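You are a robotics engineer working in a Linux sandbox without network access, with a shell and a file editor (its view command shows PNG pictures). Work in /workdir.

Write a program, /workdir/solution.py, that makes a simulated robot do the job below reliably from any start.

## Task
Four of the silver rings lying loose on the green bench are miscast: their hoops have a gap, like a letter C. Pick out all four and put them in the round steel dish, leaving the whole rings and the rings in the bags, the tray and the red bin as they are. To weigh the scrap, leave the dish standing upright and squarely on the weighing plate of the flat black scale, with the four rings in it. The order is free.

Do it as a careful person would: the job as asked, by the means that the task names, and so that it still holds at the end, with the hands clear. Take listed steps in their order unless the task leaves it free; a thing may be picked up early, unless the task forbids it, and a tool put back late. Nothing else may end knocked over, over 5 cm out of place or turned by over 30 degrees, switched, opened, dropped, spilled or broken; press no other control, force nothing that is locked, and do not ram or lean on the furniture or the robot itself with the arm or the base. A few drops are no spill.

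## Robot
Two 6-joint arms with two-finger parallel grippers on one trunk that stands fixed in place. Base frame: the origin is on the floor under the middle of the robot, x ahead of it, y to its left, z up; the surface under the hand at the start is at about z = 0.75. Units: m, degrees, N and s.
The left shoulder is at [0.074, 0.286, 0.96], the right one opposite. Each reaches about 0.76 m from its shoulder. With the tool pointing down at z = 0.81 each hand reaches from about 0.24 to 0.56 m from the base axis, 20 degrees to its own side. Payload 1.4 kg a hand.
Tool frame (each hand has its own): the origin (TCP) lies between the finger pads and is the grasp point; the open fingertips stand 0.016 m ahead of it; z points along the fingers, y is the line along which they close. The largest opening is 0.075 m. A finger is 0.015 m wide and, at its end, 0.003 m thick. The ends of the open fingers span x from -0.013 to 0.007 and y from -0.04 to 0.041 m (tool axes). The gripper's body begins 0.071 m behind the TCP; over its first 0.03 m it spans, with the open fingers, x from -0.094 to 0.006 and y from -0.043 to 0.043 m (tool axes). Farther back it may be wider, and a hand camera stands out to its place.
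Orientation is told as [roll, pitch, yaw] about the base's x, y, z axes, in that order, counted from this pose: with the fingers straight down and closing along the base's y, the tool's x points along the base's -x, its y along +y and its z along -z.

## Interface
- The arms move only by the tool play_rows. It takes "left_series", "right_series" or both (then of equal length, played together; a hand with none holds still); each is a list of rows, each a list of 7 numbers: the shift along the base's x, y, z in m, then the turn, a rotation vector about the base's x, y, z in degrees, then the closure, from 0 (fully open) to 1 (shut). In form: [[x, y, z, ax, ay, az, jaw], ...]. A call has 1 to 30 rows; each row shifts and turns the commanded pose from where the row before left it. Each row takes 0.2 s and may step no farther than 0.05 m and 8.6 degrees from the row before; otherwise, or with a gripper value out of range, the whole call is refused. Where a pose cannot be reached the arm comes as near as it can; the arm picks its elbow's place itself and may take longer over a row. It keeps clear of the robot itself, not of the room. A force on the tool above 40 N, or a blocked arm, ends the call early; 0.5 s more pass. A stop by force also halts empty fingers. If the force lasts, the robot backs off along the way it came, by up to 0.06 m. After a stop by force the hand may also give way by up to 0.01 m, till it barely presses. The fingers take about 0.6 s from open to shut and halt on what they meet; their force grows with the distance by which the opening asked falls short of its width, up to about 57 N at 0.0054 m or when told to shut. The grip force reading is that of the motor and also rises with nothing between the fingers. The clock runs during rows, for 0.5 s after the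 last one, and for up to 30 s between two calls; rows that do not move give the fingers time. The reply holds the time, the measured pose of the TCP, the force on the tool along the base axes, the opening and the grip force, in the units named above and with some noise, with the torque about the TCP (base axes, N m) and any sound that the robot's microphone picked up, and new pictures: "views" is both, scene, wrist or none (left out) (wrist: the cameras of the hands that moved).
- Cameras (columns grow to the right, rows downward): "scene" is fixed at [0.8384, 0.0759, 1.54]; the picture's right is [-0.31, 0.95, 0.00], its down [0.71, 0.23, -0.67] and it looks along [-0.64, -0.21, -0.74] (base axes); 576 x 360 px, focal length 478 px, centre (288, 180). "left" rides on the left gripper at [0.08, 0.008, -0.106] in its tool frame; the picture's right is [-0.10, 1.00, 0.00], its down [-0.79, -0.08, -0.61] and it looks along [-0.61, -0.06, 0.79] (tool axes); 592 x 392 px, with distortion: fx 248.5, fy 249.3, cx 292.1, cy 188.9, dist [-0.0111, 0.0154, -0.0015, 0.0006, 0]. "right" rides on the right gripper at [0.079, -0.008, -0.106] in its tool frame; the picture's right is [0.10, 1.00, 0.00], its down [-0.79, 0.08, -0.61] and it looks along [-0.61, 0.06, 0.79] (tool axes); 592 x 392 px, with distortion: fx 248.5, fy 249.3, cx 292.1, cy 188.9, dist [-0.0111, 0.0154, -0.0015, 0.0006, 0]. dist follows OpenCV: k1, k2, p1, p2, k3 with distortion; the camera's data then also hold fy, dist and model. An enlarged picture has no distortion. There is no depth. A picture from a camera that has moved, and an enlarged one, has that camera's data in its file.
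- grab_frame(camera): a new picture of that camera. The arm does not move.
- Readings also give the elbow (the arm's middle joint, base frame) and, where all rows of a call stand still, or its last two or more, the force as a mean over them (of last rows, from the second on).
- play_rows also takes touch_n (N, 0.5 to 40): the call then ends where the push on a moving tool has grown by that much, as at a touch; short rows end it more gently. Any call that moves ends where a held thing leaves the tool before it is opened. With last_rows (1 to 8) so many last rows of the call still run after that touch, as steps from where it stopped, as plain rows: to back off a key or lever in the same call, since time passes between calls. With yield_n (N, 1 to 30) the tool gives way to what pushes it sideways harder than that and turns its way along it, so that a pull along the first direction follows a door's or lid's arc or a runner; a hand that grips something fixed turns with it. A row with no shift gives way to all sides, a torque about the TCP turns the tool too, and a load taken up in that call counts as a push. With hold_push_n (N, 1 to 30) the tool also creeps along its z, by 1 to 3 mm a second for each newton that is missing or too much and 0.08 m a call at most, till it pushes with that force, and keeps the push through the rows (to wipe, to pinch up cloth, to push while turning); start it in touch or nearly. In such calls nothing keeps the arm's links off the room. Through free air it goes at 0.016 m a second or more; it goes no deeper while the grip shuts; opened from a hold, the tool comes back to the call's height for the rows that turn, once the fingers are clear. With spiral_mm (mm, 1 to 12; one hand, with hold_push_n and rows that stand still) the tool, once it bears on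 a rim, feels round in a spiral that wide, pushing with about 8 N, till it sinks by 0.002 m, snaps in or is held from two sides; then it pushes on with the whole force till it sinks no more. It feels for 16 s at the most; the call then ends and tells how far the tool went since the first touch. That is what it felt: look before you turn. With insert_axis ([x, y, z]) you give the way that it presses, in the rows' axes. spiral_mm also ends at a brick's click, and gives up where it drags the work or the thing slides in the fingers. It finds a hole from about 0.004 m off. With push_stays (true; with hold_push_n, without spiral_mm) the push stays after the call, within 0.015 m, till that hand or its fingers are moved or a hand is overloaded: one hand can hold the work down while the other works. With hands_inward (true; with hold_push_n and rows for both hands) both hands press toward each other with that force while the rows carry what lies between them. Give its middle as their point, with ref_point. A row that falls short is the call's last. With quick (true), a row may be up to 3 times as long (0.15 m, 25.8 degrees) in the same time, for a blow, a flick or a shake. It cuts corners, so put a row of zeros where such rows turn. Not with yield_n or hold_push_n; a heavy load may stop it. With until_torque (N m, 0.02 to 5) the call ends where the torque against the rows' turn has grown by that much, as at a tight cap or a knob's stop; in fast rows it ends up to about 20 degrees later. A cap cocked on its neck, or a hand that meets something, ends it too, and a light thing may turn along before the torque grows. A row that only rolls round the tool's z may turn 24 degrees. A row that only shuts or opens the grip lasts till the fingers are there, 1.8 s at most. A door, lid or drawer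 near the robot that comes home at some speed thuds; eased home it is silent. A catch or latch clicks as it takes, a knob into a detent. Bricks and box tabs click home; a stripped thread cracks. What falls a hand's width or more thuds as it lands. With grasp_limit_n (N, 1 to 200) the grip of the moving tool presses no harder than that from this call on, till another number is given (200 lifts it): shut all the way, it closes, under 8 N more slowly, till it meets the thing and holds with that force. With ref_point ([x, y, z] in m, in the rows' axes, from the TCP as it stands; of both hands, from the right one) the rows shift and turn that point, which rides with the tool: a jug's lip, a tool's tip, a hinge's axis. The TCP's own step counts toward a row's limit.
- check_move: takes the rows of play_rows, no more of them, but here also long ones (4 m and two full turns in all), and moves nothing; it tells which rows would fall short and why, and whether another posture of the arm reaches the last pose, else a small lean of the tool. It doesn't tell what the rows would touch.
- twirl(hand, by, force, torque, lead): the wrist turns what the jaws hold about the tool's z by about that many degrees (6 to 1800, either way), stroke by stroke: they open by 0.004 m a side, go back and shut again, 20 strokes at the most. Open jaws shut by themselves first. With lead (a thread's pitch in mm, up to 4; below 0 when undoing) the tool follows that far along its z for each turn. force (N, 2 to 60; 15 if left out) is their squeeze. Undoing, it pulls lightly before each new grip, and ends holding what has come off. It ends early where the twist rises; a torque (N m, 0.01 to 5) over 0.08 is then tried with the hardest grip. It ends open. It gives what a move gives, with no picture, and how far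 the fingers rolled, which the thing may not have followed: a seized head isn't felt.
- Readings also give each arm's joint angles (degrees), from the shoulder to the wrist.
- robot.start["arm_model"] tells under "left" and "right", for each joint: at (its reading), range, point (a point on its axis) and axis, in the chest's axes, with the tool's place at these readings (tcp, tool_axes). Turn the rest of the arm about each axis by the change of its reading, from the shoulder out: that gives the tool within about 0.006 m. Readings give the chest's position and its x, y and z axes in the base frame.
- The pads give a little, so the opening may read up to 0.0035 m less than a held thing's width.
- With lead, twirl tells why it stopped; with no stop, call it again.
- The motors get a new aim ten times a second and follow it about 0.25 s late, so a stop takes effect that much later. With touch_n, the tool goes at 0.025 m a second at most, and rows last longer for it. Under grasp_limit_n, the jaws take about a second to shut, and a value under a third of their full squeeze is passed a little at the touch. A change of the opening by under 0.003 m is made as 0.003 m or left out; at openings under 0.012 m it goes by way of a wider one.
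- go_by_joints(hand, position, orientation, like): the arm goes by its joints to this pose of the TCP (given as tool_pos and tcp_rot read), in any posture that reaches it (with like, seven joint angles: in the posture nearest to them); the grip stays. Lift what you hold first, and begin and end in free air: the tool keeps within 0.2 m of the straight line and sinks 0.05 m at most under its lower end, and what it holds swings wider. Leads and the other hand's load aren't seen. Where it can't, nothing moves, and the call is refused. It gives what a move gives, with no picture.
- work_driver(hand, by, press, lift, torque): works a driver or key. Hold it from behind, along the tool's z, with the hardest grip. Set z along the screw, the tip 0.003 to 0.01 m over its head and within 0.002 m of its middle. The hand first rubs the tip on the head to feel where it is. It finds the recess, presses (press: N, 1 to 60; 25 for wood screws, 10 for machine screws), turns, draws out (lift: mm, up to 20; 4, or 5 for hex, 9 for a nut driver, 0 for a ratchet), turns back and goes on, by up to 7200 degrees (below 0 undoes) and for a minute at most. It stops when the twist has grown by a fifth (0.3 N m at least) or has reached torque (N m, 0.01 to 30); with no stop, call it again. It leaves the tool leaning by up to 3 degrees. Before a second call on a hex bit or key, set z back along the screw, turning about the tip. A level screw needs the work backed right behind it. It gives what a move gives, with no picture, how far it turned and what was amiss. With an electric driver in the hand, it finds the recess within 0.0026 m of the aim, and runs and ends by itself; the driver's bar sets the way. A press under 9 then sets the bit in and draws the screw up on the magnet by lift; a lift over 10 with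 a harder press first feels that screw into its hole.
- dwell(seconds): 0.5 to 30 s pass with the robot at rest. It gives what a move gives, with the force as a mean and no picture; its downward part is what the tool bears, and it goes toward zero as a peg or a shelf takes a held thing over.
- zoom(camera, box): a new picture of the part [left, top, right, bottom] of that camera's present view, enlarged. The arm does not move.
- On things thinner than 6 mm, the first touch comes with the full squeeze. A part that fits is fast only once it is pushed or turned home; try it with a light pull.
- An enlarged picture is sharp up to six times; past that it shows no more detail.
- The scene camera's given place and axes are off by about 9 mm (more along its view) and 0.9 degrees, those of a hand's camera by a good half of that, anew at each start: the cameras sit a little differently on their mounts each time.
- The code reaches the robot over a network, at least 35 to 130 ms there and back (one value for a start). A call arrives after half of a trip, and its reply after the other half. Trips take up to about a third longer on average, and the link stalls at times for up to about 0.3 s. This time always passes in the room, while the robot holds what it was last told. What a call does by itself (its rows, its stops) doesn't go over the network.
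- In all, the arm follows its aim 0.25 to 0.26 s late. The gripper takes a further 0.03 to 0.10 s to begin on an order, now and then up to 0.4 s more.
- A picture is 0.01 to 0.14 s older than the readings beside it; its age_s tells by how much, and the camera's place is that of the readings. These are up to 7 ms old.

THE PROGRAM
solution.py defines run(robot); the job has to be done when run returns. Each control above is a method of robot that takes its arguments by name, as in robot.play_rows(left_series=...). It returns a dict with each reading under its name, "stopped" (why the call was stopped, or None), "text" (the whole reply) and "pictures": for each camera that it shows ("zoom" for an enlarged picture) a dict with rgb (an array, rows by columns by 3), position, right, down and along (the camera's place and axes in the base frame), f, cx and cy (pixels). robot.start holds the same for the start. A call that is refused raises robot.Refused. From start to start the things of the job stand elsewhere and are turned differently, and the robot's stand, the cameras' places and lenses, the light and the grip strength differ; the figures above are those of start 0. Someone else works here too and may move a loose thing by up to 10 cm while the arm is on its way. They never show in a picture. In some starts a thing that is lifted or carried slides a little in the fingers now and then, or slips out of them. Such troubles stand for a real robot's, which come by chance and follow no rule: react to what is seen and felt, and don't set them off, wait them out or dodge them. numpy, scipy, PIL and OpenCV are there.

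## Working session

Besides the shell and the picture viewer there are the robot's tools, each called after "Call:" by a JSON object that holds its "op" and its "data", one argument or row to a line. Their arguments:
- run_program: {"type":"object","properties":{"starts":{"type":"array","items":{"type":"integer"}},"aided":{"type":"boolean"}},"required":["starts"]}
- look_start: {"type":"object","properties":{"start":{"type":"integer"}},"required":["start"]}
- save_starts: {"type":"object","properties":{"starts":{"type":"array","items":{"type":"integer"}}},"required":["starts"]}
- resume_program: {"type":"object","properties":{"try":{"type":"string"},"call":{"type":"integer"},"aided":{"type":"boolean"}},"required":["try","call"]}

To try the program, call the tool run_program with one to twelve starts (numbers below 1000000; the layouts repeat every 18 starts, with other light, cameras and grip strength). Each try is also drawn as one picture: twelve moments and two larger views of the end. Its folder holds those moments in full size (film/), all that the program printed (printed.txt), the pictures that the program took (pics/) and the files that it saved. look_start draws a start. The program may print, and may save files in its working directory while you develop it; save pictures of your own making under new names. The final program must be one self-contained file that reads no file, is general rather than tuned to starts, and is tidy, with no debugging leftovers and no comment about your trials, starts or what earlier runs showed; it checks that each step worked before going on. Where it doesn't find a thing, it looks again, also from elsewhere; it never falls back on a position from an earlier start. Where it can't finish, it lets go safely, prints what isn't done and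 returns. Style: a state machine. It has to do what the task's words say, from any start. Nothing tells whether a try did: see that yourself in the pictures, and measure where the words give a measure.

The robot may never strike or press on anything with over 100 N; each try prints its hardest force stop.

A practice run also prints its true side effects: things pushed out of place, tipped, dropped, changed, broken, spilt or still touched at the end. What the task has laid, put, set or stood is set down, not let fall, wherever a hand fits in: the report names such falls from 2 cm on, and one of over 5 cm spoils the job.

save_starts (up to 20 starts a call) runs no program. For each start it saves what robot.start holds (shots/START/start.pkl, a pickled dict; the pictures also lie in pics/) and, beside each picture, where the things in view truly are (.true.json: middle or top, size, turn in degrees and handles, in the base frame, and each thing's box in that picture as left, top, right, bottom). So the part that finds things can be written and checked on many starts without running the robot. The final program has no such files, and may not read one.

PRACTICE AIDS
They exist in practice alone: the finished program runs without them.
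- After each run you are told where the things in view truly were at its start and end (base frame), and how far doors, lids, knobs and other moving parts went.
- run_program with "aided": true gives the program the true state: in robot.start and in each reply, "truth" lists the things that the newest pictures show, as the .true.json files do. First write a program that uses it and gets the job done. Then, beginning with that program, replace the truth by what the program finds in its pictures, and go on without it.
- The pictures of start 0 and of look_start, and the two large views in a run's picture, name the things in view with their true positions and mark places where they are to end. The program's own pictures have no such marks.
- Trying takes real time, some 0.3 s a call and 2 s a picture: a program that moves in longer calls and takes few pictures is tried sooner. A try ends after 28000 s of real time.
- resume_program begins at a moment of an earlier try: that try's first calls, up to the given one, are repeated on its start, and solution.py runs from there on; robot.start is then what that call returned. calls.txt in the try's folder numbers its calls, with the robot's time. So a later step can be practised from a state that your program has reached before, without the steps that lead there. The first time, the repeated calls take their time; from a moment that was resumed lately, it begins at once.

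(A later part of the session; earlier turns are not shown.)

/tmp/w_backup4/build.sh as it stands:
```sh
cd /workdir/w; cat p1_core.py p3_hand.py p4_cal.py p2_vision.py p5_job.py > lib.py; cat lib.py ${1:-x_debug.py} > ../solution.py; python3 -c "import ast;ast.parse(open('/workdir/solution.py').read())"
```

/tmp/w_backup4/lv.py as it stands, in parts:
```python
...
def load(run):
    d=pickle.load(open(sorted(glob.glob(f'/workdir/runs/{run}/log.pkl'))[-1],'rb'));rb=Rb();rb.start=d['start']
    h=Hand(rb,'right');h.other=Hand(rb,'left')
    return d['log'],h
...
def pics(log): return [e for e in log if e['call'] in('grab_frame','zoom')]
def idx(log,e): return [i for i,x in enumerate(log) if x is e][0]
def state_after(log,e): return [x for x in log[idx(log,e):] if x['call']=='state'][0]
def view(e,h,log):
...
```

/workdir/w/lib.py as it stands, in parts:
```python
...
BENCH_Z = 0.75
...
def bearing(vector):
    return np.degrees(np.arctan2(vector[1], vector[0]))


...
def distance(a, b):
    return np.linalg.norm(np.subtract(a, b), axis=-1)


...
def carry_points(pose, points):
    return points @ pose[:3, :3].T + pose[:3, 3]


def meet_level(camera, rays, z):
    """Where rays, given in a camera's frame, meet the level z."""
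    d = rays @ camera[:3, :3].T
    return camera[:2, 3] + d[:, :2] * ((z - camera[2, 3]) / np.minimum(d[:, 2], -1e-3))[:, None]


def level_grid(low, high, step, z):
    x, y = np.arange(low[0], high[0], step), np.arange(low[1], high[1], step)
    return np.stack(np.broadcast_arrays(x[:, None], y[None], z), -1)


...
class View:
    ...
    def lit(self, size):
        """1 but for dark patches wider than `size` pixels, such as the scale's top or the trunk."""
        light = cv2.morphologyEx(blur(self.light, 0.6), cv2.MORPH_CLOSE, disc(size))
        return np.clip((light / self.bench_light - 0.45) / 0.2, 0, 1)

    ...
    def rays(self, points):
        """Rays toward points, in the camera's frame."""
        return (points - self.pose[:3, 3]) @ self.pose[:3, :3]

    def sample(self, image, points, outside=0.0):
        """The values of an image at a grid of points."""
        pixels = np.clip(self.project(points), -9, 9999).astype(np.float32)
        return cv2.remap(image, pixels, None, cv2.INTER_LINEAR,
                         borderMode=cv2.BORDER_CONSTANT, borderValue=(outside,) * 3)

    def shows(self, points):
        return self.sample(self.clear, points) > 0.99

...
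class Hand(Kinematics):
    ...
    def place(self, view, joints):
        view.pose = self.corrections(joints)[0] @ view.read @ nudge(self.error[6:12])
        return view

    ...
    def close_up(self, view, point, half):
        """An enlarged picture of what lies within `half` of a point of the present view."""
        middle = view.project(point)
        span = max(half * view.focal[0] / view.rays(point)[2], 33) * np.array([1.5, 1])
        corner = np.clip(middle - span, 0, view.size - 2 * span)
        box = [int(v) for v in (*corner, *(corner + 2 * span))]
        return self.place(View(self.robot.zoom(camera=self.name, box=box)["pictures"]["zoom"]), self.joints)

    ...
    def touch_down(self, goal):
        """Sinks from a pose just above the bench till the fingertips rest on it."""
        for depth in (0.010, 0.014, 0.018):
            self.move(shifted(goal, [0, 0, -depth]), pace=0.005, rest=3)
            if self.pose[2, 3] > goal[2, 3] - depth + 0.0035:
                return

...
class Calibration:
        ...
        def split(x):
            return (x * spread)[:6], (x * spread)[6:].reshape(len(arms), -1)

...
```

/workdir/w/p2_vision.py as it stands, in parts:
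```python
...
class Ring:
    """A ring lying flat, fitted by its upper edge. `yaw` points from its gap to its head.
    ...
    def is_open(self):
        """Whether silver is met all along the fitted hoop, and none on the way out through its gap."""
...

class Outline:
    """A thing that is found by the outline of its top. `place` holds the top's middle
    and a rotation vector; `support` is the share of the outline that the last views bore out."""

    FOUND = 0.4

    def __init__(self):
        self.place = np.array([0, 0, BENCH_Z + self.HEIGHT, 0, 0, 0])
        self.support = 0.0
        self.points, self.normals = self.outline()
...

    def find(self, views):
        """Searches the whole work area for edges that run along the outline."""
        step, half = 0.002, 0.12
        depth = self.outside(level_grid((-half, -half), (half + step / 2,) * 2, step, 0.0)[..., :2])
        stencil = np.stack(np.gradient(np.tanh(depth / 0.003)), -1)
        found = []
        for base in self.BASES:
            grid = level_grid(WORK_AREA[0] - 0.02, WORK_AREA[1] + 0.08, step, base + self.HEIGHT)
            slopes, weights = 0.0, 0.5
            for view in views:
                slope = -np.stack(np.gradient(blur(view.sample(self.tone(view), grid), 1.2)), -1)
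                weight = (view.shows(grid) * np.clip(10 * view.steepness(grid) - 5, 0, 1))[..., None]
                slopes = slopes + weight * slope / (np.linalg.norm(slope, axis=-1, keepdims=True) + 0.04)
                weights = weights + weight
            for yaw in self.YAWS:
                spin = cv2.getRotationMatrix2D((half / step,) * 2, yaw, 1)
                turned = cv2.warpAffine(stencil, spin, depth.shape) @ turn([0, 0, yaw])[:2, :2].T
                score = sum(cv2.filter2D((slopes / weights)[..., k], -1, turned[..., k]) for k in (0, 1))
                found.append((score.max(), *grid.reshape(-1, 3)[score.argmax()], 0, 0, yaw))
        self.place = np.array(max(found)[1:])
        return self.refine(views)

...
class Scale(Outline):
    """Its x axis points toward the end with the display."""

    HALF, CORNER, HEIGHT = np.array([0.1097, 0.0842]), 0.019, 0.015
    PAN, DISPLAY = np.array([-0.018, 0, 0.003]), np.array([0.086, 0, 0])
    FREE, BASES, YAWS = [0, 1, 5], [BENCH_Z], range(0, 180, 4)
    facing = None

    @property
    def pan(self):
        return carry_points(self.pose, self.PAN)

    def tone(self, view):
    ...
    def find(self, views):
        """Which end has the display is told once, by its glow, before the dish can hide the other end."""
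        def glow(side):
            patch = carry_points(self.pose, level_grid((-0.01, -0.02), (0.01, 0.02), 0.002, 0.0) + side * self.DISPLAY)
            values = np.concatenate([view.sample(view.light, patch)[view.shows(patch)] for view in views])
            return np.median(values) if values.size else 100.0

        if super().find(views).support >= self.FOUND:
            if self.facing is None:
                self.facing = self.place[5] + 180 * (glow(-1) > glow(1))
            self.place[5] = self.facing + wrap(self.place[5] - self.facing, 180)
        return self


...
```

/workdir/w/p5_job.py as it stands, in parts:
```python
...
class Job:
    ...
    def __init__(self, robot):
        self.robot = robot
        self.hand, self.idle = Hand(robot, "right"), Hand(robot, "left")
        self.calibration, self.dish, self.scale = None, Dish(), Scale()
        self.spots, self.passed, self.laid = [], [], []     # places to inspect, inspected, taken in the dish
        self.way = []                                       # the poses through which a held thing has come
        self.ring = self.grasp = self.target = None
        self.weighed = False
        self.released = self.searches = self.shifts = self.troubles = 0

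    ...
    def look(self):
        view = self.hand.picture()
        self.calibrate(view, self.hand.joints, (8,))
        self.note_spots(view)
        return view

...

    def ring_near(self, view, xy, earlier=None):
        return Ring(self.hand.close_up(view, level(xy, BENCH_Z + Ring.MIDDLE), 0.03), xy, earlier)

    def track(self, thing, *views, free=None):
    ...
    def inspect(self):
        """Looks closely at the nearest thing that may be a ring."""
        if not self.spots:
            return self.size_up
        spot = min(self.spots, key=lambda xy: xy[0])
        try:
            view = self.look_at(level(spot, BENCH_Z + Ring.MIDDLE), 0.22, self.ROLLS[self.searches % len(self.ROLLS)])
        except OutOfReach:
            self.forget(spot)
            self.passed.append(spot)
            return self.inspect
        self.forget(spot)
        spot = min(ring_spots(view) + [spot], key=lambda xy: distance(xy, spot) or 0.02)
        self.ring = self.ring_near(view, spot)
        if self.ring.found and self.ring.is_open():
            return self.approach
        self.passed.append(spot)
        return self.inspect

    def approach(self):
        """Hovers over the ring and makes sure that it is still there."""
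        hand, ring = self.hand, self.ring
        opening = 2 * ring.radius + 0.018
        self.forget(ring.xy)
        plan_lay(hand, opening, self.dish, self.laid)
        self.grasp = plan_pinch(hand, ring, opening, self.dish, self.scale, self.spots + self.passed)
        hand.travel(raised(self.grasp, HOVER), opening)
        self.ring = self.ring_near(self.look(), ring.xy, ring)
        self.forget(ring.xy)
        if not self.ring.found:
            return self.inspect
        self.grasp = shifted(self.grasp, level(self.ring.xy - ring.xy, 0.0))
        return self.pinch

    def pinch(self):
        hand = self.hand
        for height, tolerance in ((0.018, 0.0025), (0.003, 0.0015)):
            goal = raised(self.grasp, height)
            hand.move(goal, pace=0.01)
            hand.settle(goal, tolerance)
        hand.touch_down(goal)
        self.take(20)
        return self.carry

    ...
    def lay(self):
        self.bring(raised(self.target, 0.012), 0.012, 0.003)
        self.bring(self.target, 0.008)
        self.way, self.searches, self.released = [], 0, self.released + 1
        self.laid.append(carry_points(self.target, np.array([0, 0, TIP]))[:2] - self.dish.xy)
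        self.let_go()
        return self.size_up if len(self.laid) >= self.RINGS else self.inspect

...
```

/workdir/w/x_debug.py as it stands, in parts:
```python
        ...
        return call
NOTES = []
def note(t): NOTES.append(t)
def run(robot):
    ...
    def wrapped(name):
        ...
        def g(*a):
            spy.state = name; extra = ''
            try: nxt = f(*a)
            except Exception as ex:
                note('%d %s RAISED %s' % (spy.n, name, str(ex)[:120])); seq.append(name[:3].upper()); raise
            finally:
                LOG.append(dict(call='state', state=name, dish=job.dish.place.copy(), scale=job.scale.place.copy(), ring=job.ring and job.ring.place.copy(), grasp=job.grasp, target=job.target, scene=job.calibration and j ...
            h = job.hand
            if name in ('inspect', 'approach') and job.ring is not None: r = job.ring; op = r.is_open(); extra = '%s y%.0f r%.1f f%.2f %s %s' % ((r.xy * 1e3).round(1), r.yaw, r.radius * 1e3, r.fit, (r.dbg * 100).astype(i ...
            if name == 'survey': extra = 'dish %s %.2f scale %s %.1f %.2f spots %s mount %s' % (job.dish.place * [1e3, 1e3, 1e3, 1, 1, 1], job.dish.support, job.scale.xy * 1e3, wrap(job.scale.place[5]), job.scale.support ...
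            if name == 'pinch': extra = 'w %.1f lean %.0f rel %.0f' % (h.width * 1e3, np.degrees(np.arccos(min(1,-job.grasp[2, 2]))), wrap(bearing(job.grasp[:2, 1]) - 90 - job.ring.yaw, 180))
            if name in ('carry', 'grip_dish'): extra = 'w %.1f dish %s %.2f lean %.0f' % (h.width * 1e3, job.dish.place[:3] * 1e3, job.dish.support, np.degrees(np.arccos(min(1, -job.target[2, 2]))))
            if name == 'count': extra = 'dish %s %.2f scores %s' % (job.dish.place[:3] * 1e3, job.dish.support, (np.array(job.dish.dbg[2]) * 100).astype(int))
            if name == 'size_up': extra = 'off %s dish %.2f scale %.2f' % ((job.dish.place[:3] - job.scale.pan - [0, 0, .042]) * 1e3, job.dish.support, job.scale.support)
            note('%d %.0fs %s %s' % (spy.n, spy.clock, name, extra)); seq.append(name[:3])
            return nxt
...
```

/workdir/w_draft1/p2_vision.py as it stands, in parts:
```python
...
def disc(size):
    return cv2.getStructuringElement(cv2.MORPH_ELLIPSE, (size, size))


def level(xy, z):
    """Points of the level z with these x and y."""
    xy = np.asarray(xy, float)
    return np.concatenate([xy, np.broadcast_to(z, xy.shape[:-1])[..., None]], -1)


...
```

View /workdir/w/a.png

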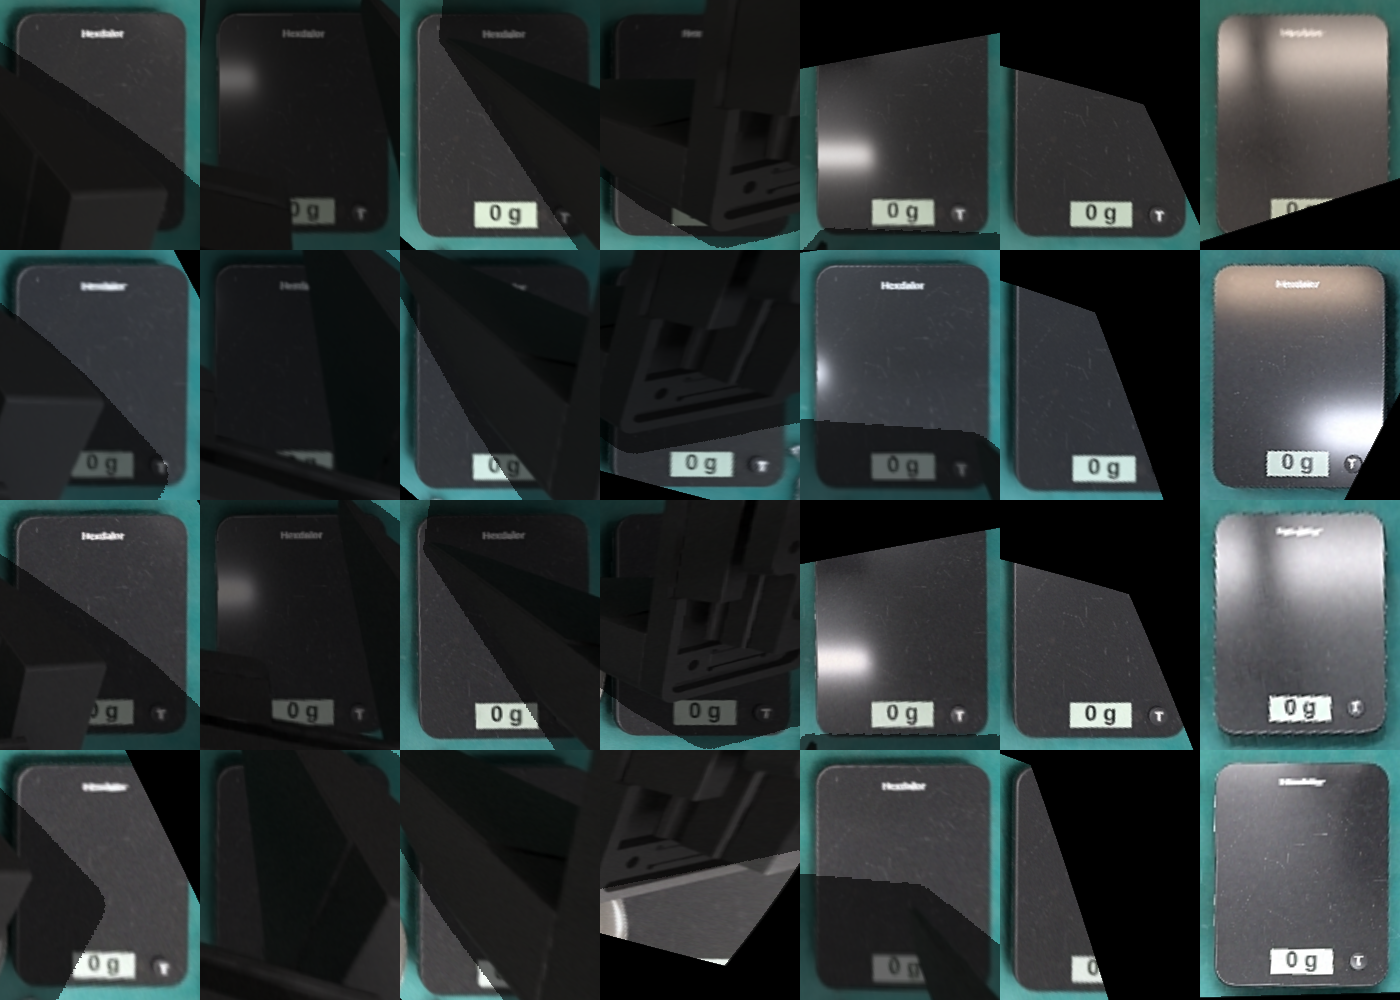

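```bash
cd /workdir/w; python3 - <<'EOF'
s=open('p2_vision.py').read()
old=s[s.index('    def find(self, views):\n        """Which end'):s.index('        if super().find(views).support >= self.FOUND:')]
new='''    def find(self, views):
        """Which end has the display is told once, by its bright edge, before the dish can hide the ends."""
        def glow(side):
            pairs = carry_points(self.pose, level_grid((-0.007, -0.027), (0.008, 0.028), (0.014, 0.002), 0.0) + self.DISPLAY)
            return 0

'''
new='''    def find(self, views):
        """Which end has the display is told once, by its bright edge, before the dish can hide the ends."""
        def glow(side):
            lines = [[(side * (self.DISPLAY + across), y, 0) for y in np.linspace(-0.027, 0.027, 28)] for across in (-0.007, 0.007)]
            points = carry_points(self.pose, np.array(lines))
            steps = [np.diff(view.sample(view.light, points), axis=0)[0, view.shows(points).all(0)] for view in views]
            return np.median(np.concatenate(steps + [[30.0]]))

'''
s=s.replace(old,new).replace('PAN, DISPLAY = np.array([-0.018, 0, 0.003]), np.array([0.086, 0, 0])','PAN, DISPLAY = np.array([-0.018, 0, 0.003]), 0.076')
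open('p2_vision.py','w').write(s)
EOF
sh build.sh; cat > t42.py <<'EOF'
from lv import *
import glob
for run in sorted(glob.glob('/workdir/runs/01[0346]*/log.pkl')):
    run=run.split('/')[3];log,h=load(run)
    s=[x for x in log if x['call']=='state' and x['state']=='survey'][0]
    views=[view(e,h,log) for e in pics(log) if e['state']=='survey' and idx(log,e)<idx(log,s)]
    self=Scale();self.place=s['scale']
    def glow(side):
        lines = [[(side * (self.DISPLAY + across), y, 0) for y in np.linspace(-0.027, 0.027, 28)] for across in (-0.007, 0.007)]
        points = carry_points(self.pose, np.array(lines))
        steps = [np.diff(view.sample(view.light, points), axis=0)[0, view.shows(points).all(0)] for view in views]
        return np.median(np.concatenate(steps + [[30.0]])),sum(map(len,steps))
    print('%s %.0f(%d)/%.0f(%d)'%(run[9:],*glow(1),*glow(-1)),end='  ')
EOF
python3 t42.py
```

```text
100 129(75)/1(84)  101 158(98)/-1(88)  102 133(93)/-1(93)  103 140(89)/1(84)  104 158(78)/-4(90)  105 137(84)/1(87)  106 125(68)/-1(84)  107 130(83)/-0(84)  108 133(100)/-3(56)  109 141(96)/-1(103)  101 148(97)/-0(88)  113 141(66)/-0(84)  115 150(61)/-0(84)  118 148(71)/-0(84)  126 126(111)/-1(67)  127 138(95)/-0(94)  131 149(90)/0(90)  133 131(73)/1(84)  149 143(93)/0(84)  151 169(86)/1(84)  200 135(82)/3(84)  201 155(99)/1(84)  202 151(107)/-3(61)  
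```

```bash
cd /workdir/w; python3 - <<'EOF'
def sub(f,a,b,n=1):
    s=open(f).read();assert s.count(a)==n,(f,a,s.count(a));open(f,'w').write(s.replace(a,b))
sub('p2_vision.py','''class Outline:
''','''class StandingRing:
    """A ring that has fallen onto its head: from above, a solid patch of silver. `yaw` runs along its axis."""

    radius = 0.011

    def __init__(self, view, near, earlier=None):
        step = 0.0005
        grid = level_grid(near - 0.025, near + 0.025, step, BENCH_Z + Ring.MIDDLE)
        silver = view.sample(view.metal * view.lit(0.005 * view.focal[0] / view.rays(grid[0, 0])[2]), grid) > 0.6
        count, labels = cv2.connectedComponents(cv2.morphologyEx(silver.astype(np.uint8), cv2.MORPH_CLOSE, disc(3)))
        inner = distance(grid[..., :2], near) < 0.012
        cells = np.argwhere(labels == 1 + np.bincount(labels[inner], minlength=count + 1)[1:].argmax())
        self.found = 60e-6 < len(cells) * step ** 2 < 300e-6
        if self.found:
            self.xy = grid[0, 0, :2] + step * cells.mean(0)
            self.yaw = bearing(np.linalg.eigh(np.cov(cells.T))[1][:, 0])
            self.found = bool(earlier) or len(cells) > 0.75 * cv2.contourArea(cv2.convexHull(cells))


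class Outline:
''')
sub('p5_job.py','''    def ring_near(self, view, xy, earlier=None):
        return Ring(self.hand.close_up(view, level(xy, BENCH_Z + Ring.MIDDLE), 0.03), xy, earlier)
''','''    def enlarge(self, view, xy):
        return self.hand.close_up(view, level(xy, BENCH_Z + Ring.MIDDLE), 0.03)

    def may_have_slipped_to(self, xy):
        """Whether a place is near the way of a ring that did not get into the dish."""
        return any(distance(xy, start) + distance(xy, self.dish.xy) < distance(start, self.dish.xy) + 0.1 for start in self.lost)
''')
sub('p5_job.py','''        self.ring = self.ring_near(view, spot)
        if self.ring.found and self.ring.is_open():
            return self.approach
''','''        view = self.enlarge(view, spot)
        self.ring = Ring(view, spot)
        if self.ring.found and self.ring.is_open():
            return self.approach
        self.ring = StandingRing(view, spot)
        if self.ring.found and self.may_have_slipped_to(spot):
            return self.approach
''')
sub('p5_job.py','self.ring = self.ring_near(self.look(), ring.xy, ring)','self.ring = type(ring)(self.enlarge(self.look(), ring.xy), ring.xy, ring)')
sub('p5_job.py','''        hand.touch_down(goal)
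''','''        hand.touch_down(goal)
        self.lost.append(self.ring.xy)
''')
sub('p5_job.py','''        self.way, self.searches, self.released = [], 0, self.released + 1
''','''        self.way, self.searches, self.released = [], 0, self.released + 1
        self.lost.pop()
''')
sub('p5_job.py','''        self.way = []                                       # the poses''','''        self.lost = []                                      # where rings were taken that are not yet laid
        self.way = []                                       # the poses''')
sub('x_debug.py','ring=job.ring and job.ring.place.copy()',"ring=LAST and LAST[-1].place.copy() if LAST else None")
sub('x_debug.py',"r = job.ring; op = r.is_open(); extra =","r = LAST[-1]; op = r.is_open(); extra =")
sub('x_debug.py',"r.dbg * 100).astype(int), op)","r.dbg * 100).astype(int), op) + (' STANDING %s y%.0f' % (job.ring.xy * 1e3, job.ring.yaw) if isinstance(job.ring, StandingRing) and job.ring.found else '')")
sub('x_debug.py','NOTES = []\n','''NOTES = []; LAST = []
_init = Ring.__init__
def _noted(s, *a): _init(s, *a); LAST[:] = [s]
Ring.__init__ = _noted
''')
sub('x_debug.py',"ring=LAST and LAST[-1].place.copy() if LAST else None","ring=LAST[-1].place.copy() if LAST else None")
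EOF
sh build.sh; cat > t44.py <<'EOF'
from lv import *
import glob
for run in sorted(glob.glob('/workdir/runs/01[0346]*/log.pkl')):
    run=run.split('/')[3];log,h=load(run)
    for e in pics(log):
        if e['call']=='zoom' and e['state'] in('inspect',):
            s=state_after(log,e)
            v=view(e,h,log);near=meet_level(v.pose,np.r_[((v.size-1)/2-v.centre)/v.focal,1][None],0.756)[0]
            r=StandingRing(v,near)
            if r.found: print(run,e['n'],r.xy*1e3,'%.0f'%r.yaw)
EOF
python3 t44.py
```

```text
010_start101 154 [561.2  30.2] -55
010_start101 229 [561.   31.9] -55
010_start101 290 [392.2  49.1] -92
010_start101 321 [557.  263.8] -114
010_start101 324 [690.3 334. ] -178
016_start200 113 [301.9 145.8] -116
016_start200 154 [303.4 145.8] -94
016_start200 195 [302.4 146.6] -109
016_start200 324 [303.6 145.6] -109
016_start200 429 [304.9 145. ] -96
016_start202 272 [509.7 211. ] -95
```

```bash
cd /workdir/w; ls; wc -l p*.py x_*.py; cat build.sh
```

```text
a.png
b.png
build.sh
cal.py
cal2.py
cal3.pkl
cal3.py
geom.py
kin.py
lay.py
lib.py
lv.py
mont.py
mv.py
ov.py
p1_core.py
p2_vision.py
p3_hand.py
p4_cal.py
p5_job.py
pnp0.py
scene0.png
scene1.png
scene2.png
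show_rings.py
slab.py
slab2.py
t1.py
t10.py
t11.py
t12.py
t13.py
t14.py
t15.py
t16.py
t17.py
t18.py
t19.py
t2.py
t20.py
t21.py
t22.py
t23.py
t24.py
t25.py
t26.py
t27.py
t28.py
t29.py
t3.py
t30.py
t31.py
t32.py
t33.py
t34.py
t35.py
t36.py
t37.py
t38.py
t39.py
t4.py
t40.py
t41.py
t42.py
t43.py
t44.py
t5.py
t6.py
t7.py
t8.py
t9.py
tex.py
tex_1.pkl
tex_11.pkl
tips.py
tr.py
truths.txt
vis.py
x_collect.py
x_debug.py
x_fault.py
x_hand.py
x_shape.py
  219 p1_core.py
  273 p2_vision.py
  181 p3_hand.py
  102 p4_cal.py
  421 p5_job.py
   28 pnp0.py
   80 x_collect.py
   51 x_debug.py
   21 x_fault.py
   39 x_hand.py
   19 x_shape.py
 1434 total
cd /workdir/w; cat p1_core.py p3_hand.py p4_cal.py p2_vision.py p5_job.py > lib.py; cat lib.py ${1:-x_debug.py} > ../solution.py; python3 -c "import ast;ast.parse(open('/workdir/solution.py').read())"
```

```bash
cd /workdir/w; cat p1_core.py p3_hand.py
```

```text
from itertools import product

import cv2
import numpy as np
from scipy.optimize import least_squares, minimize
from scipy.spatial.transform import Rotation

BENCH_Z = 0.75
DOWN = np.diag([-1.0, 1.0, -1.0])       # tool axes with the fingers straight down
TIP = 0.016                             # fingertips ahead of the TCP
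FULL_OPENING = 0.075
TRUNK_FRONT, TRUNK_Z = 0.162, (0.785, 0.855)
WORK_AREA = np.array([[0.15, -0.42], [0.72, 0.34]])
CRUISE_Z = 0.845
HOVER = 0.028                           # fingertips above the bench for the last look at a ring
CLEARANCE = 0.012                       # a carried ring above the dish's rim
RIM_OPENING = 0.03
BARRED = 1000                           # the cost of a pose that may not be used


# ---------------------------------------------------------------- geometry

def frame(rotation, position):
    pose = np.eye(4)
    pose[:3, :3], pose[:3, 3] = rotation, position
    return pose


def turn(degrees):
    return Rotation.from_rotvec(degrees, degrees=True).as_matrix()


def nudge(error):
    """The small motion given by a shift (m) and a turn (degrees)."""
    return frame(turn(error[3:]), error[:3])


def heading(degrees):
    return np.array([np.cos(np.radians(degrees)), np.sin(np.radians(degrees))])


def bearing(vector):
    return np.degrees(np.arctan2(vector[1], vector[0]))


def wrap(degrees, period=360):
    return (degrees + period / 2) % period - period / 2


def distance(a, b):
    return np.linalg.norm(np.subtract(a, b), axis=-1)


def attitude(yaw, lean=0.0, toward=0.0):
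    """Tool axes: fingers down, turned by yaw, their tips swung by lean toward a bearing."""
    return turn([*(lean * heading(toward - 90)), 0]) @ turn([0, 0, yaw]) @ DOWN


def shifted(pose, shift):
    return frame(pose[:3, :3], pose[:3, 3] + shift)


def carry_points(pose, points):
    return points @ pose[:3, :3].T + pose[:3, 3]


def meet_level(camera, rays, z):
    """Where rays, given in a camera's frame, meet the level z."""
    d = rays @ camera[:3, :3].T
    return camera[:2, 3] + d[:, :2] * ((z - camera[2, 3]) / np.minimum(d[:, 2], -1e-3))[:, None]


def level_grid(low, high, step, z):
    x, y = np.arange(low[0], high[0], step), np.arange(low[1], high[1], step)
    return np.stack(np.broadcast_arrays(x[:, None], y[None], z), -1)


def level(xy, z):
    """Points of the level z with these x and y."""
    xy = np.asarray(xy, float)
    return np.concatenate([xy, np.broadcast_to(z, xy.shape[:-1])[..., None]], -1)


def blur(image, sigma):
    return cv2.GaussianBlur(image, (0, 0), sigma)


def disc(size):
    return cv2.getStructuringElement(cv2.MORPH_ELLIPSE, (int(size) | 1,) * 2)


# ---------------------------------------------------------------- pictures

class View:
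    """A picture with its camera: `read` is the pose as given, `pose` the corrected one."""

    def __init__(self, picture):
        self.rgb = picture["rgb"].astype(np.float32)
        axes = np.stack([picture["right"], picture["down"], picture["along"]], 1)
        self.read = frame(Rotation.from_matrix(axes).as_matrix(), picture["position"])
        self.pose = self.read
        self.focal = np.array([picture["f"], picture.get("fy", picture["f"])], float)
        self.centre = np.array([picture["cx"], picture["cy"]]) - 0.5
        self.dist = np.array(picture.get("dist", np.zeros(5)), float)
        self.size = np.array(self.rgb.shape[1::-1])
        # The bench has little red in it; steel, silver and black things are near 1.
        smooth = blur(self.rgb, 0.6) + 4
        self.grey = smooth[..., 0] / smooth[..., 1:].max(-1)
        self.light = self.rgb.mean(-1)
        green = self.grey < max(0.64, np.percentile(self.grey, 1))
        self.bench_grey, self.bench_light = float(np.median(self.grey[green])), float(np.median(self.light[green]))
        self.metal = np.clip((self.grey - self.bench_grey) / 0.4, 0, 1)
        self.clear = np.ones_like(self.light)

    def lit(self, size):
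        """1 but for dark patches wider than `size` pixels, such as the scale's top or the trunk."""
        light = cv2.morphologyEx(blur(self.light, 0.6), cv2.MORPH_CLOSE, disc(size))
        return np.clip((light / self.bench_light - 0.45) / 0.2, 0, 1)

    def hide(self, points):
        """Marks the part of the picture that a body with these corners covers."""
        hull = cv2.convexHull(np.round(self.project(points)).astype(np.int32))
        cv2.fillConvexPoly(self.clear, hull, 0)
        cv2.polylines(self.clear, [hull], True, 0, 14)

    def project(self, points):
        d = (np.asarray(points, float) - self.pose[:3, 3]) @ self.pose[:3, :3]
        x, y = (d[..., k] / np.maximum(d[..., 2], 1e-3) for k in (0, 1))
        k1, k2, p1, p2, k3 = self.dist
        r = np.minimum(x * x + y * y, 4)
        radial = 1 + r * (k1 + r * (k2 + r * k3))
        bent = np.stack([x * radial + 2 * p1 * x * y + p2 * (r + 2 * x * x),
                         y * radial + 2 * p2 * x * y + p1 * (r + 2 * y * y)], -1)
        return bent * self.focal + self.centre

    def rays(self, points):
        """Rays toward points, in the camera's frame."""
        return (points - self.pose[:3, 3]) @ self.pose[:3, :3]

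    def sample(self, image, points, outside=0.0):
        """The values of an image at a grid of points."""
        pixels = np.clip(self.project(points), -9, 9999).astype(np.float32)
        return cv2.remap(image, pixels, None, cv2.INTER_LINEAR,
                         borderMode=cv2.BORDER_CONSTANT, borderValue=(outside,) * 3)

    def shows(self, points):
        return self.sample(self.clear, points) > 0.99

    def steepness(self, points):
        """Cosine of the angle between the line of sight and the vertical."""
        d = self.pose[:3, 3] - points
        return d[..., 2] / np.linalg.norm(d, axis=-1)


# ---------------------------------------------------------------- arms

class Kinematics:
    """An arm's joints. `error` holds what its readings miss: six joint offsets,
    a small motion of the camera on its mount and one of the arm's foot."""

    SPREAD = np.repeat([2.0, 0.003, 0.5, 0.003, 0.8], [6, 3, 3, 3, 3])
    LEAST_ELBOW = 36.0

    def __init__(self, model, chest):
        self.used = [j for j, axis in enumerate(model["axis"]) if any(axis)]
        pick = {key: np.array(model[key], float)[self.used] for key in ("at", "range", "point", "axis")}
        self.zero = pick["at"]
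        self.axes = pick["axis"] / np.linalg.norm(pick["axis"], axis=1, keepdims=True)
        self.points = carry_points(chest, pick["point"])
        self.low, self.high = (pick["range"] + [3, -3]).T
        self.low[2] = self.LEAST_ELBOW
        axes = Rotation.from_matrix(np.transpose(model["tool_axes"])).as_matrix()
        self.home = chest @ frame(axes, model["tcp"])
        self.shoulder = self.points[0, :2]
        self.error = np.zeros(len(self.SPREAD))

    def chain(self, joints):
        """Tool poses, joint axes and joint points for rows of joint angles."""
        pose = np.tile(np.eye(4), (len(joints), 1, 1))
        axes, points = [], []
        for j, (axis, point) in enumerate(zip(self.axes, self.points)):
            axes.append(pose[:, :3, :3] @ axis)
            points.append(pose[:, :3, :3] @ point + pose[:, :3, 3])
            link = np.tile(np.eye(4), (len(joints), 1, 1))
            link[:, :3, :3] = turn(np.outer(joints[:, j] - self.zero[j], axis))
            link[:, :3, 3] = point - link[:, :3, :3] @ point
            pose = pose @ link
        return pose @ self.home, np.stack(axes, 1), np.stack(points, 1)

    def read_poses(self, joints):
        return self.chain(np.atleast_2d(joints))[0]

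    def foot(self, error):
        place = frame(np.eye(3), self.points[0])
        return place @ nudge(error[12:]) @ np.linalg.inv(place)

    def corrections(self, joints, error=None):
        """The motions that take poses as read at these joint angles to the true ones."""
        error = self.error if error is None else error
        joints = np.atleast_2d(joints)
        return self.foot(error) @ self.read_poses(joints + error[:6]) @ np.linalg.inv(self.read_poses(joints))

    def solve(self, poses):
        """Joint readings that bring the tool truly to these poses, and by how much each falls short."""
        def steps(rates, miss):
            return np.linalg.solve(rates @ rates.transpose(0, 2, 1) + 1e-4 * np.eye(6), rates @ miss[..., None])[..., 0]

        goals = np.linalg.inv(self.foot(self.error)) @ np.reshape(poses, (-1, 4, 4))
        joints = np.tile([0.0, 30, 90, 55, 90, 0], (len(goals), 1))
        joints[:, 0] = bearing((goals[:, :2, 3] - self.shoulder).T) * np.sign(self.axes[0, 2])
        for _ in range(25):
            pose, axes, points = self.chain(joints + self.error[:6])
            twist = Rotation.from_matrix(goals[:, :3, :3] @ pose[:, :3, :3].transpose(0, 2, 1)).as_rotvec()
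            miss = np.concatenate([goals[:, :3, 3] - pose[:, :3, 3], 0.2 * twist], 1)
            rates = np.concatenate([np.cross(axes, pose[:, None, :3, 3] - points), 0.2 * axes], 2)
            step = steps(rates, miss)
            rates[np.where(step > 0, joints >= self.high, joints <= self.low)] = 0
            joints = np.clip(joints + np.clip(np.degrees(steps(rates, miss)), -25, 25), self.low, self.high)
        return joints, np.linalg.norm(miss, axis=1)


class Trouble(Exception):
    """A step did not go as it should."""


class OutOfReach(Trouble):
    """The arm has no free pose for a step."""


def gripper_points(opening):
    """Points on the fingers, the gripper's body and its camera, in the tool frame."""
    points = []
    for height in np.r_[0:0.05:0.005, 0.058, 0.066, 0.075, 0.087]:
        back = np.interp(height, [0, 0.058, 0.075], [-0.0055, -0.056, -0.094])
        thickness = np.interp(height, [0, 0.027, 0.07], [0.003, 0.0085, 0.03])
        for x in np.linspace(back, 0.0065, min(int(height / 0.008) + 2, 7)):
            points += [[x, side * (opening / 2 + y), TIP - height] for side in (-1, 1) for y in (0, thickness)]
    return np.array(points + [[x, y, -0.092] for x in (0.065, 0.095) for y in (-0.02, 0.02)])


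def backed(pose, z):
    """The pose drawn back along the fingers till the TCP is at least this high."""
    return shifted(pose, pose[:3, 2] * max(z - pose[2, 3], 0) / pose[2, 2])


def cruising(pose):
    """The pose drawn back till the open fingers clear all on the bench, however they are rolled."""
    return backed(pose, CRUISE_Z + FULL_OPENING / 2 * np.hypot(*pose[:2, 2]))


class Hand(Kinematics):
    """Moves an arm. Poses are true ones; `command` holds the joint readings last asked for,
    and `trim` how far that had to be beyond the goal for what the model of the joints misses."""

    FRICTION = np.array([0.15, 0.6, 0.3, 0.25, 0.12, 0.3])      # degrees by which each joint trails
    STIFFNESS = np.radians([80, 80, 80, 10, 10, 10])            # N m a degree
    APEXES = np.array([[0.006, side * (FULL_OPENING / 2 + 0.001), TIP] for side in (-1, 1)])

    def __init__(self, robot, name):
        start = robot.start
        super().__init__(start["arm_model"][name], frame(np.transpose(start["chest axes"]), start["chest position"]))
        self.robot, self.name = robot, name
        self.note(start)
        self.command, self.trim, self.closure = self.joints, np.zeros(6), 0.0
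        self.load, self.load_point = 0.0, np.zeros(3)
        self.mount = np.linalg.inv(self.read) @ View(start["pictures"][name]).read
        self.apex_rays = None

    def note(self, reply):
        self.joints = np.array(reply[self.name + "_joint angles"])[self.used]
        self.width = reply[self.name + "_width"]
        axes = Rotation.from_euler("xyz", reply[self.name + "_tcp_rot"], degrees=True).as_matrix() @ DOWN
        self.read = frame(axes, reply[self.name + "_tool_pos"])

    @property
    def pose(self):
        return self.corrections(self.joints)[0] @ self.read

    def place(self, view, joints):
        view.pose = self.corrections(joints)[0] @ view.read @ nudge(self.error[6:12])
        return view

    def picture(self):
        view = View(self.robot.grab_frame(camera=self.name)["pictures"][self.name])
        view.hide(carry_points(self.read, gripper_points(self.width)[:-4]))
        return self.place(view, self.joints)

    def close_up(self, view, point, half):
        """An enlarged picture of what lies within `half` of a point of the present view."""
        middle = view.project(point)
        span = max(half * view.focal[0] / view.rays(point)[2], 33) * np.array([1.5, 1])
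        corner = np.clip(middle - span, 0, view.size - 2 * span)
        box = [int(v) for v in (*corner, *(corner + 2 * span))]
        return self.place(View(self.robot.zoom(camera=self.name, box=box)["pictures"]["zoom"]), self.joints)

    def apexes_seen(self, error):
        points = carry_points(np.linalg.inv(self.mount @ nudge(error[6:12])), self.APEXES)
        return points[:, :2] / points[:, 2:]

    def tip_misses(self, error):
        return [] if self.apex_rays is None else (self.apexes_seen(error) - self.apex_rays).ravel() / 0.0005

    def measure_tips(self, views):
        """Finds the open fingertips, which are dark in every view, to learn how the camera sits."""
        green = np.sort([view.rgb[..., 1] for view in views], axis=0)[-2]
        focal, centre = views[0].focal, views[0].centre
        expected, found, half = self.apexes_seen(np.zeros(12)) * focal + centre, [], 30
        for u, v in np.round(expected).astype(int) - half:
            window = green[v:v + 2 * half, u:u + 2 * half]
            dark, bright = np.percentile(window, 2), np.percentile(window[:half], 25)
            cover = np.clip((bright - window) / (bright - dark) * 2 - 0.5, 0, 1)
            _, labels = cv2.connectedComponents((cover > 0.25).astype(np.uint8))
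            cover *= labels == labels[-1, window[-1].argmin()]
            widths = cover.sum(1)
            top = np.argmax(widths > 1.5)
            row = top - (widths[top] - 1.5) / (widths[top] - widths[top - 1])
            column = np.average(np.arange(cover.shape[1]), weights=cover[top:top + 2].sum(0))
            found.append([u + column, v + row])
        if not (abs(found - expected) < half - 4).all():
            raise Trouble("the fingertips are not recognised")
        self.apex_rays = (found - centre) / focal

    def send(self, rows, **options):
        for first in range(0, len(rows), 30):
            series = [[*map(float, row), self.closure] for row in rows[first:first + 30]]
            reply = self.robot.play_rows(**{self.name + "_series": series}, **options)
            self.note(reply)
            if reply["stopped"]:
                self.command, self.trim = self.joints, np.zeros(6)
                raise Trouble(f"the arm stopped: {reply['stopped']}")

    def play(self, commands, pace, rest):
        """Goes through joint commands, easing in and out, the height changing evenly."""
        rows = []
        for command in commands:
            command = np.clip(command, self.low - 2, self.high + 2)
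            begin, end = self.read_poses([self.command, command])
            length = max(distance(begin[:3, 3], end[:3, 3]), abs(command - self.command).max() / 150)
            share = (1 - np.cos(np.linspace(0, np.pi, int(1.6 * length / pace) + 2))) / 2
            poses = self.read_poses(self.command + np.outer(share, command - self.command))
            poses[:, 2, 3] = begin[2, 3] + share * (end[2, 3] - begin[2, 3])
            for a, b in zip(poses, poses[1:]):
                twist = Rotation.from_matrix(b[:3, :3] @ a[:3, :3].T).as_rotvec(degrees=True)
                parts = int(max(np.linalg.norm(twist) / 8.4, distance(a[:3, 3], b[:3, 3]) / 0.048)) + 1
                rows += [np.r_[b[:3, 3] - a[:3, 3], twist] / parts] * parts
            self.command = command
        self.send(rows + [np.zeros(6)] * rest)

    def aim(self, joints, step):
        """The command that brings the arm to these joints when it comes by this step."""
        pose, axes, points = (part[0] for part in self.chain(joints[None]))
        torques = np.sum(axes * np.cross(carry_points(pose, self.load_point) - points, [0, 0, -self.load]), 1)
        return joints + self.trim + self.FRICTION * np.clip(step / 0.1, -1, 1) - torques / self.STIFFNESS

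    def move(self, *goals, pace=0.04, rest=1):
        """Goes through poses; before each leg the joints take up their friction and the load."""
        joints = self.solve(goals)[0]
        legs = zip([self.joints, *joints], joints)
        self.play([self.aim(end, b - a) for a, b in legs for end in (a, b)], pace, rest)

    def rise(self):
        if cruising(self.pose)[2, 3] > self.pose[2, 3] + 0.008:
            self.move(cruising(self.pose), pace=0.02)

    def travel(self, goal, opening=FULL_OPENING):
        """Takes the empty hand to a pose by way of a height that clears all on the bench."""
        self.rise()
        self.closure, self.trim = 1 - opening / FULL_OPENING, np.zeros(6)
        if cruising(goal)[2, 3] > goal[2, 3] + 0.008:
            self.move(cruising(goal))
        self.move(goal, rest=2)
        if abs(self.joints - self.command).max() > 2.5:
            self.command = self.joints
            self.move(goal, rest=2)

    def settle(self, goal, tolerance):
        """Corrects the tool's place till it is this near to the goal."""
        wanted = self.solve(goal)[0][0]
        for _ in range(5):
            if distance(self.pose[:3, 3], goal[:3, 3]) < tolerance:
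                return
            step = wanted - self.joints
            self.trim = np.clip(self.trim + 0.8 * step, -4, 4)
            self.play([self.aim(wanted, step)], 0.01, 1)
        if distance(self.pose[:3, 3], goal[:3, 3]) > tolerance + 0.003:
            raise Trouble("the arm does not get to its place")

    def touch_down(self, goal):
        """Sinks from a pose just above the bench till the fingertips rest on it."""
        for depth in (0.010, 0.014, 0.018):
            self.move(shifted(goal, [0, 0, -depth]), pace=0.005, rest=3)
            if self.pose[2, 3] > goal[2, 3] - depth + 0.0035:
                return

    def is_empty(self):
        return self.width < 0.0012

    def set_jaws(self, opening, **options):
        self.closure = 1 - opening / FULL_OPENING
        self.send([np.zeros(6)] * 3, **options)
```

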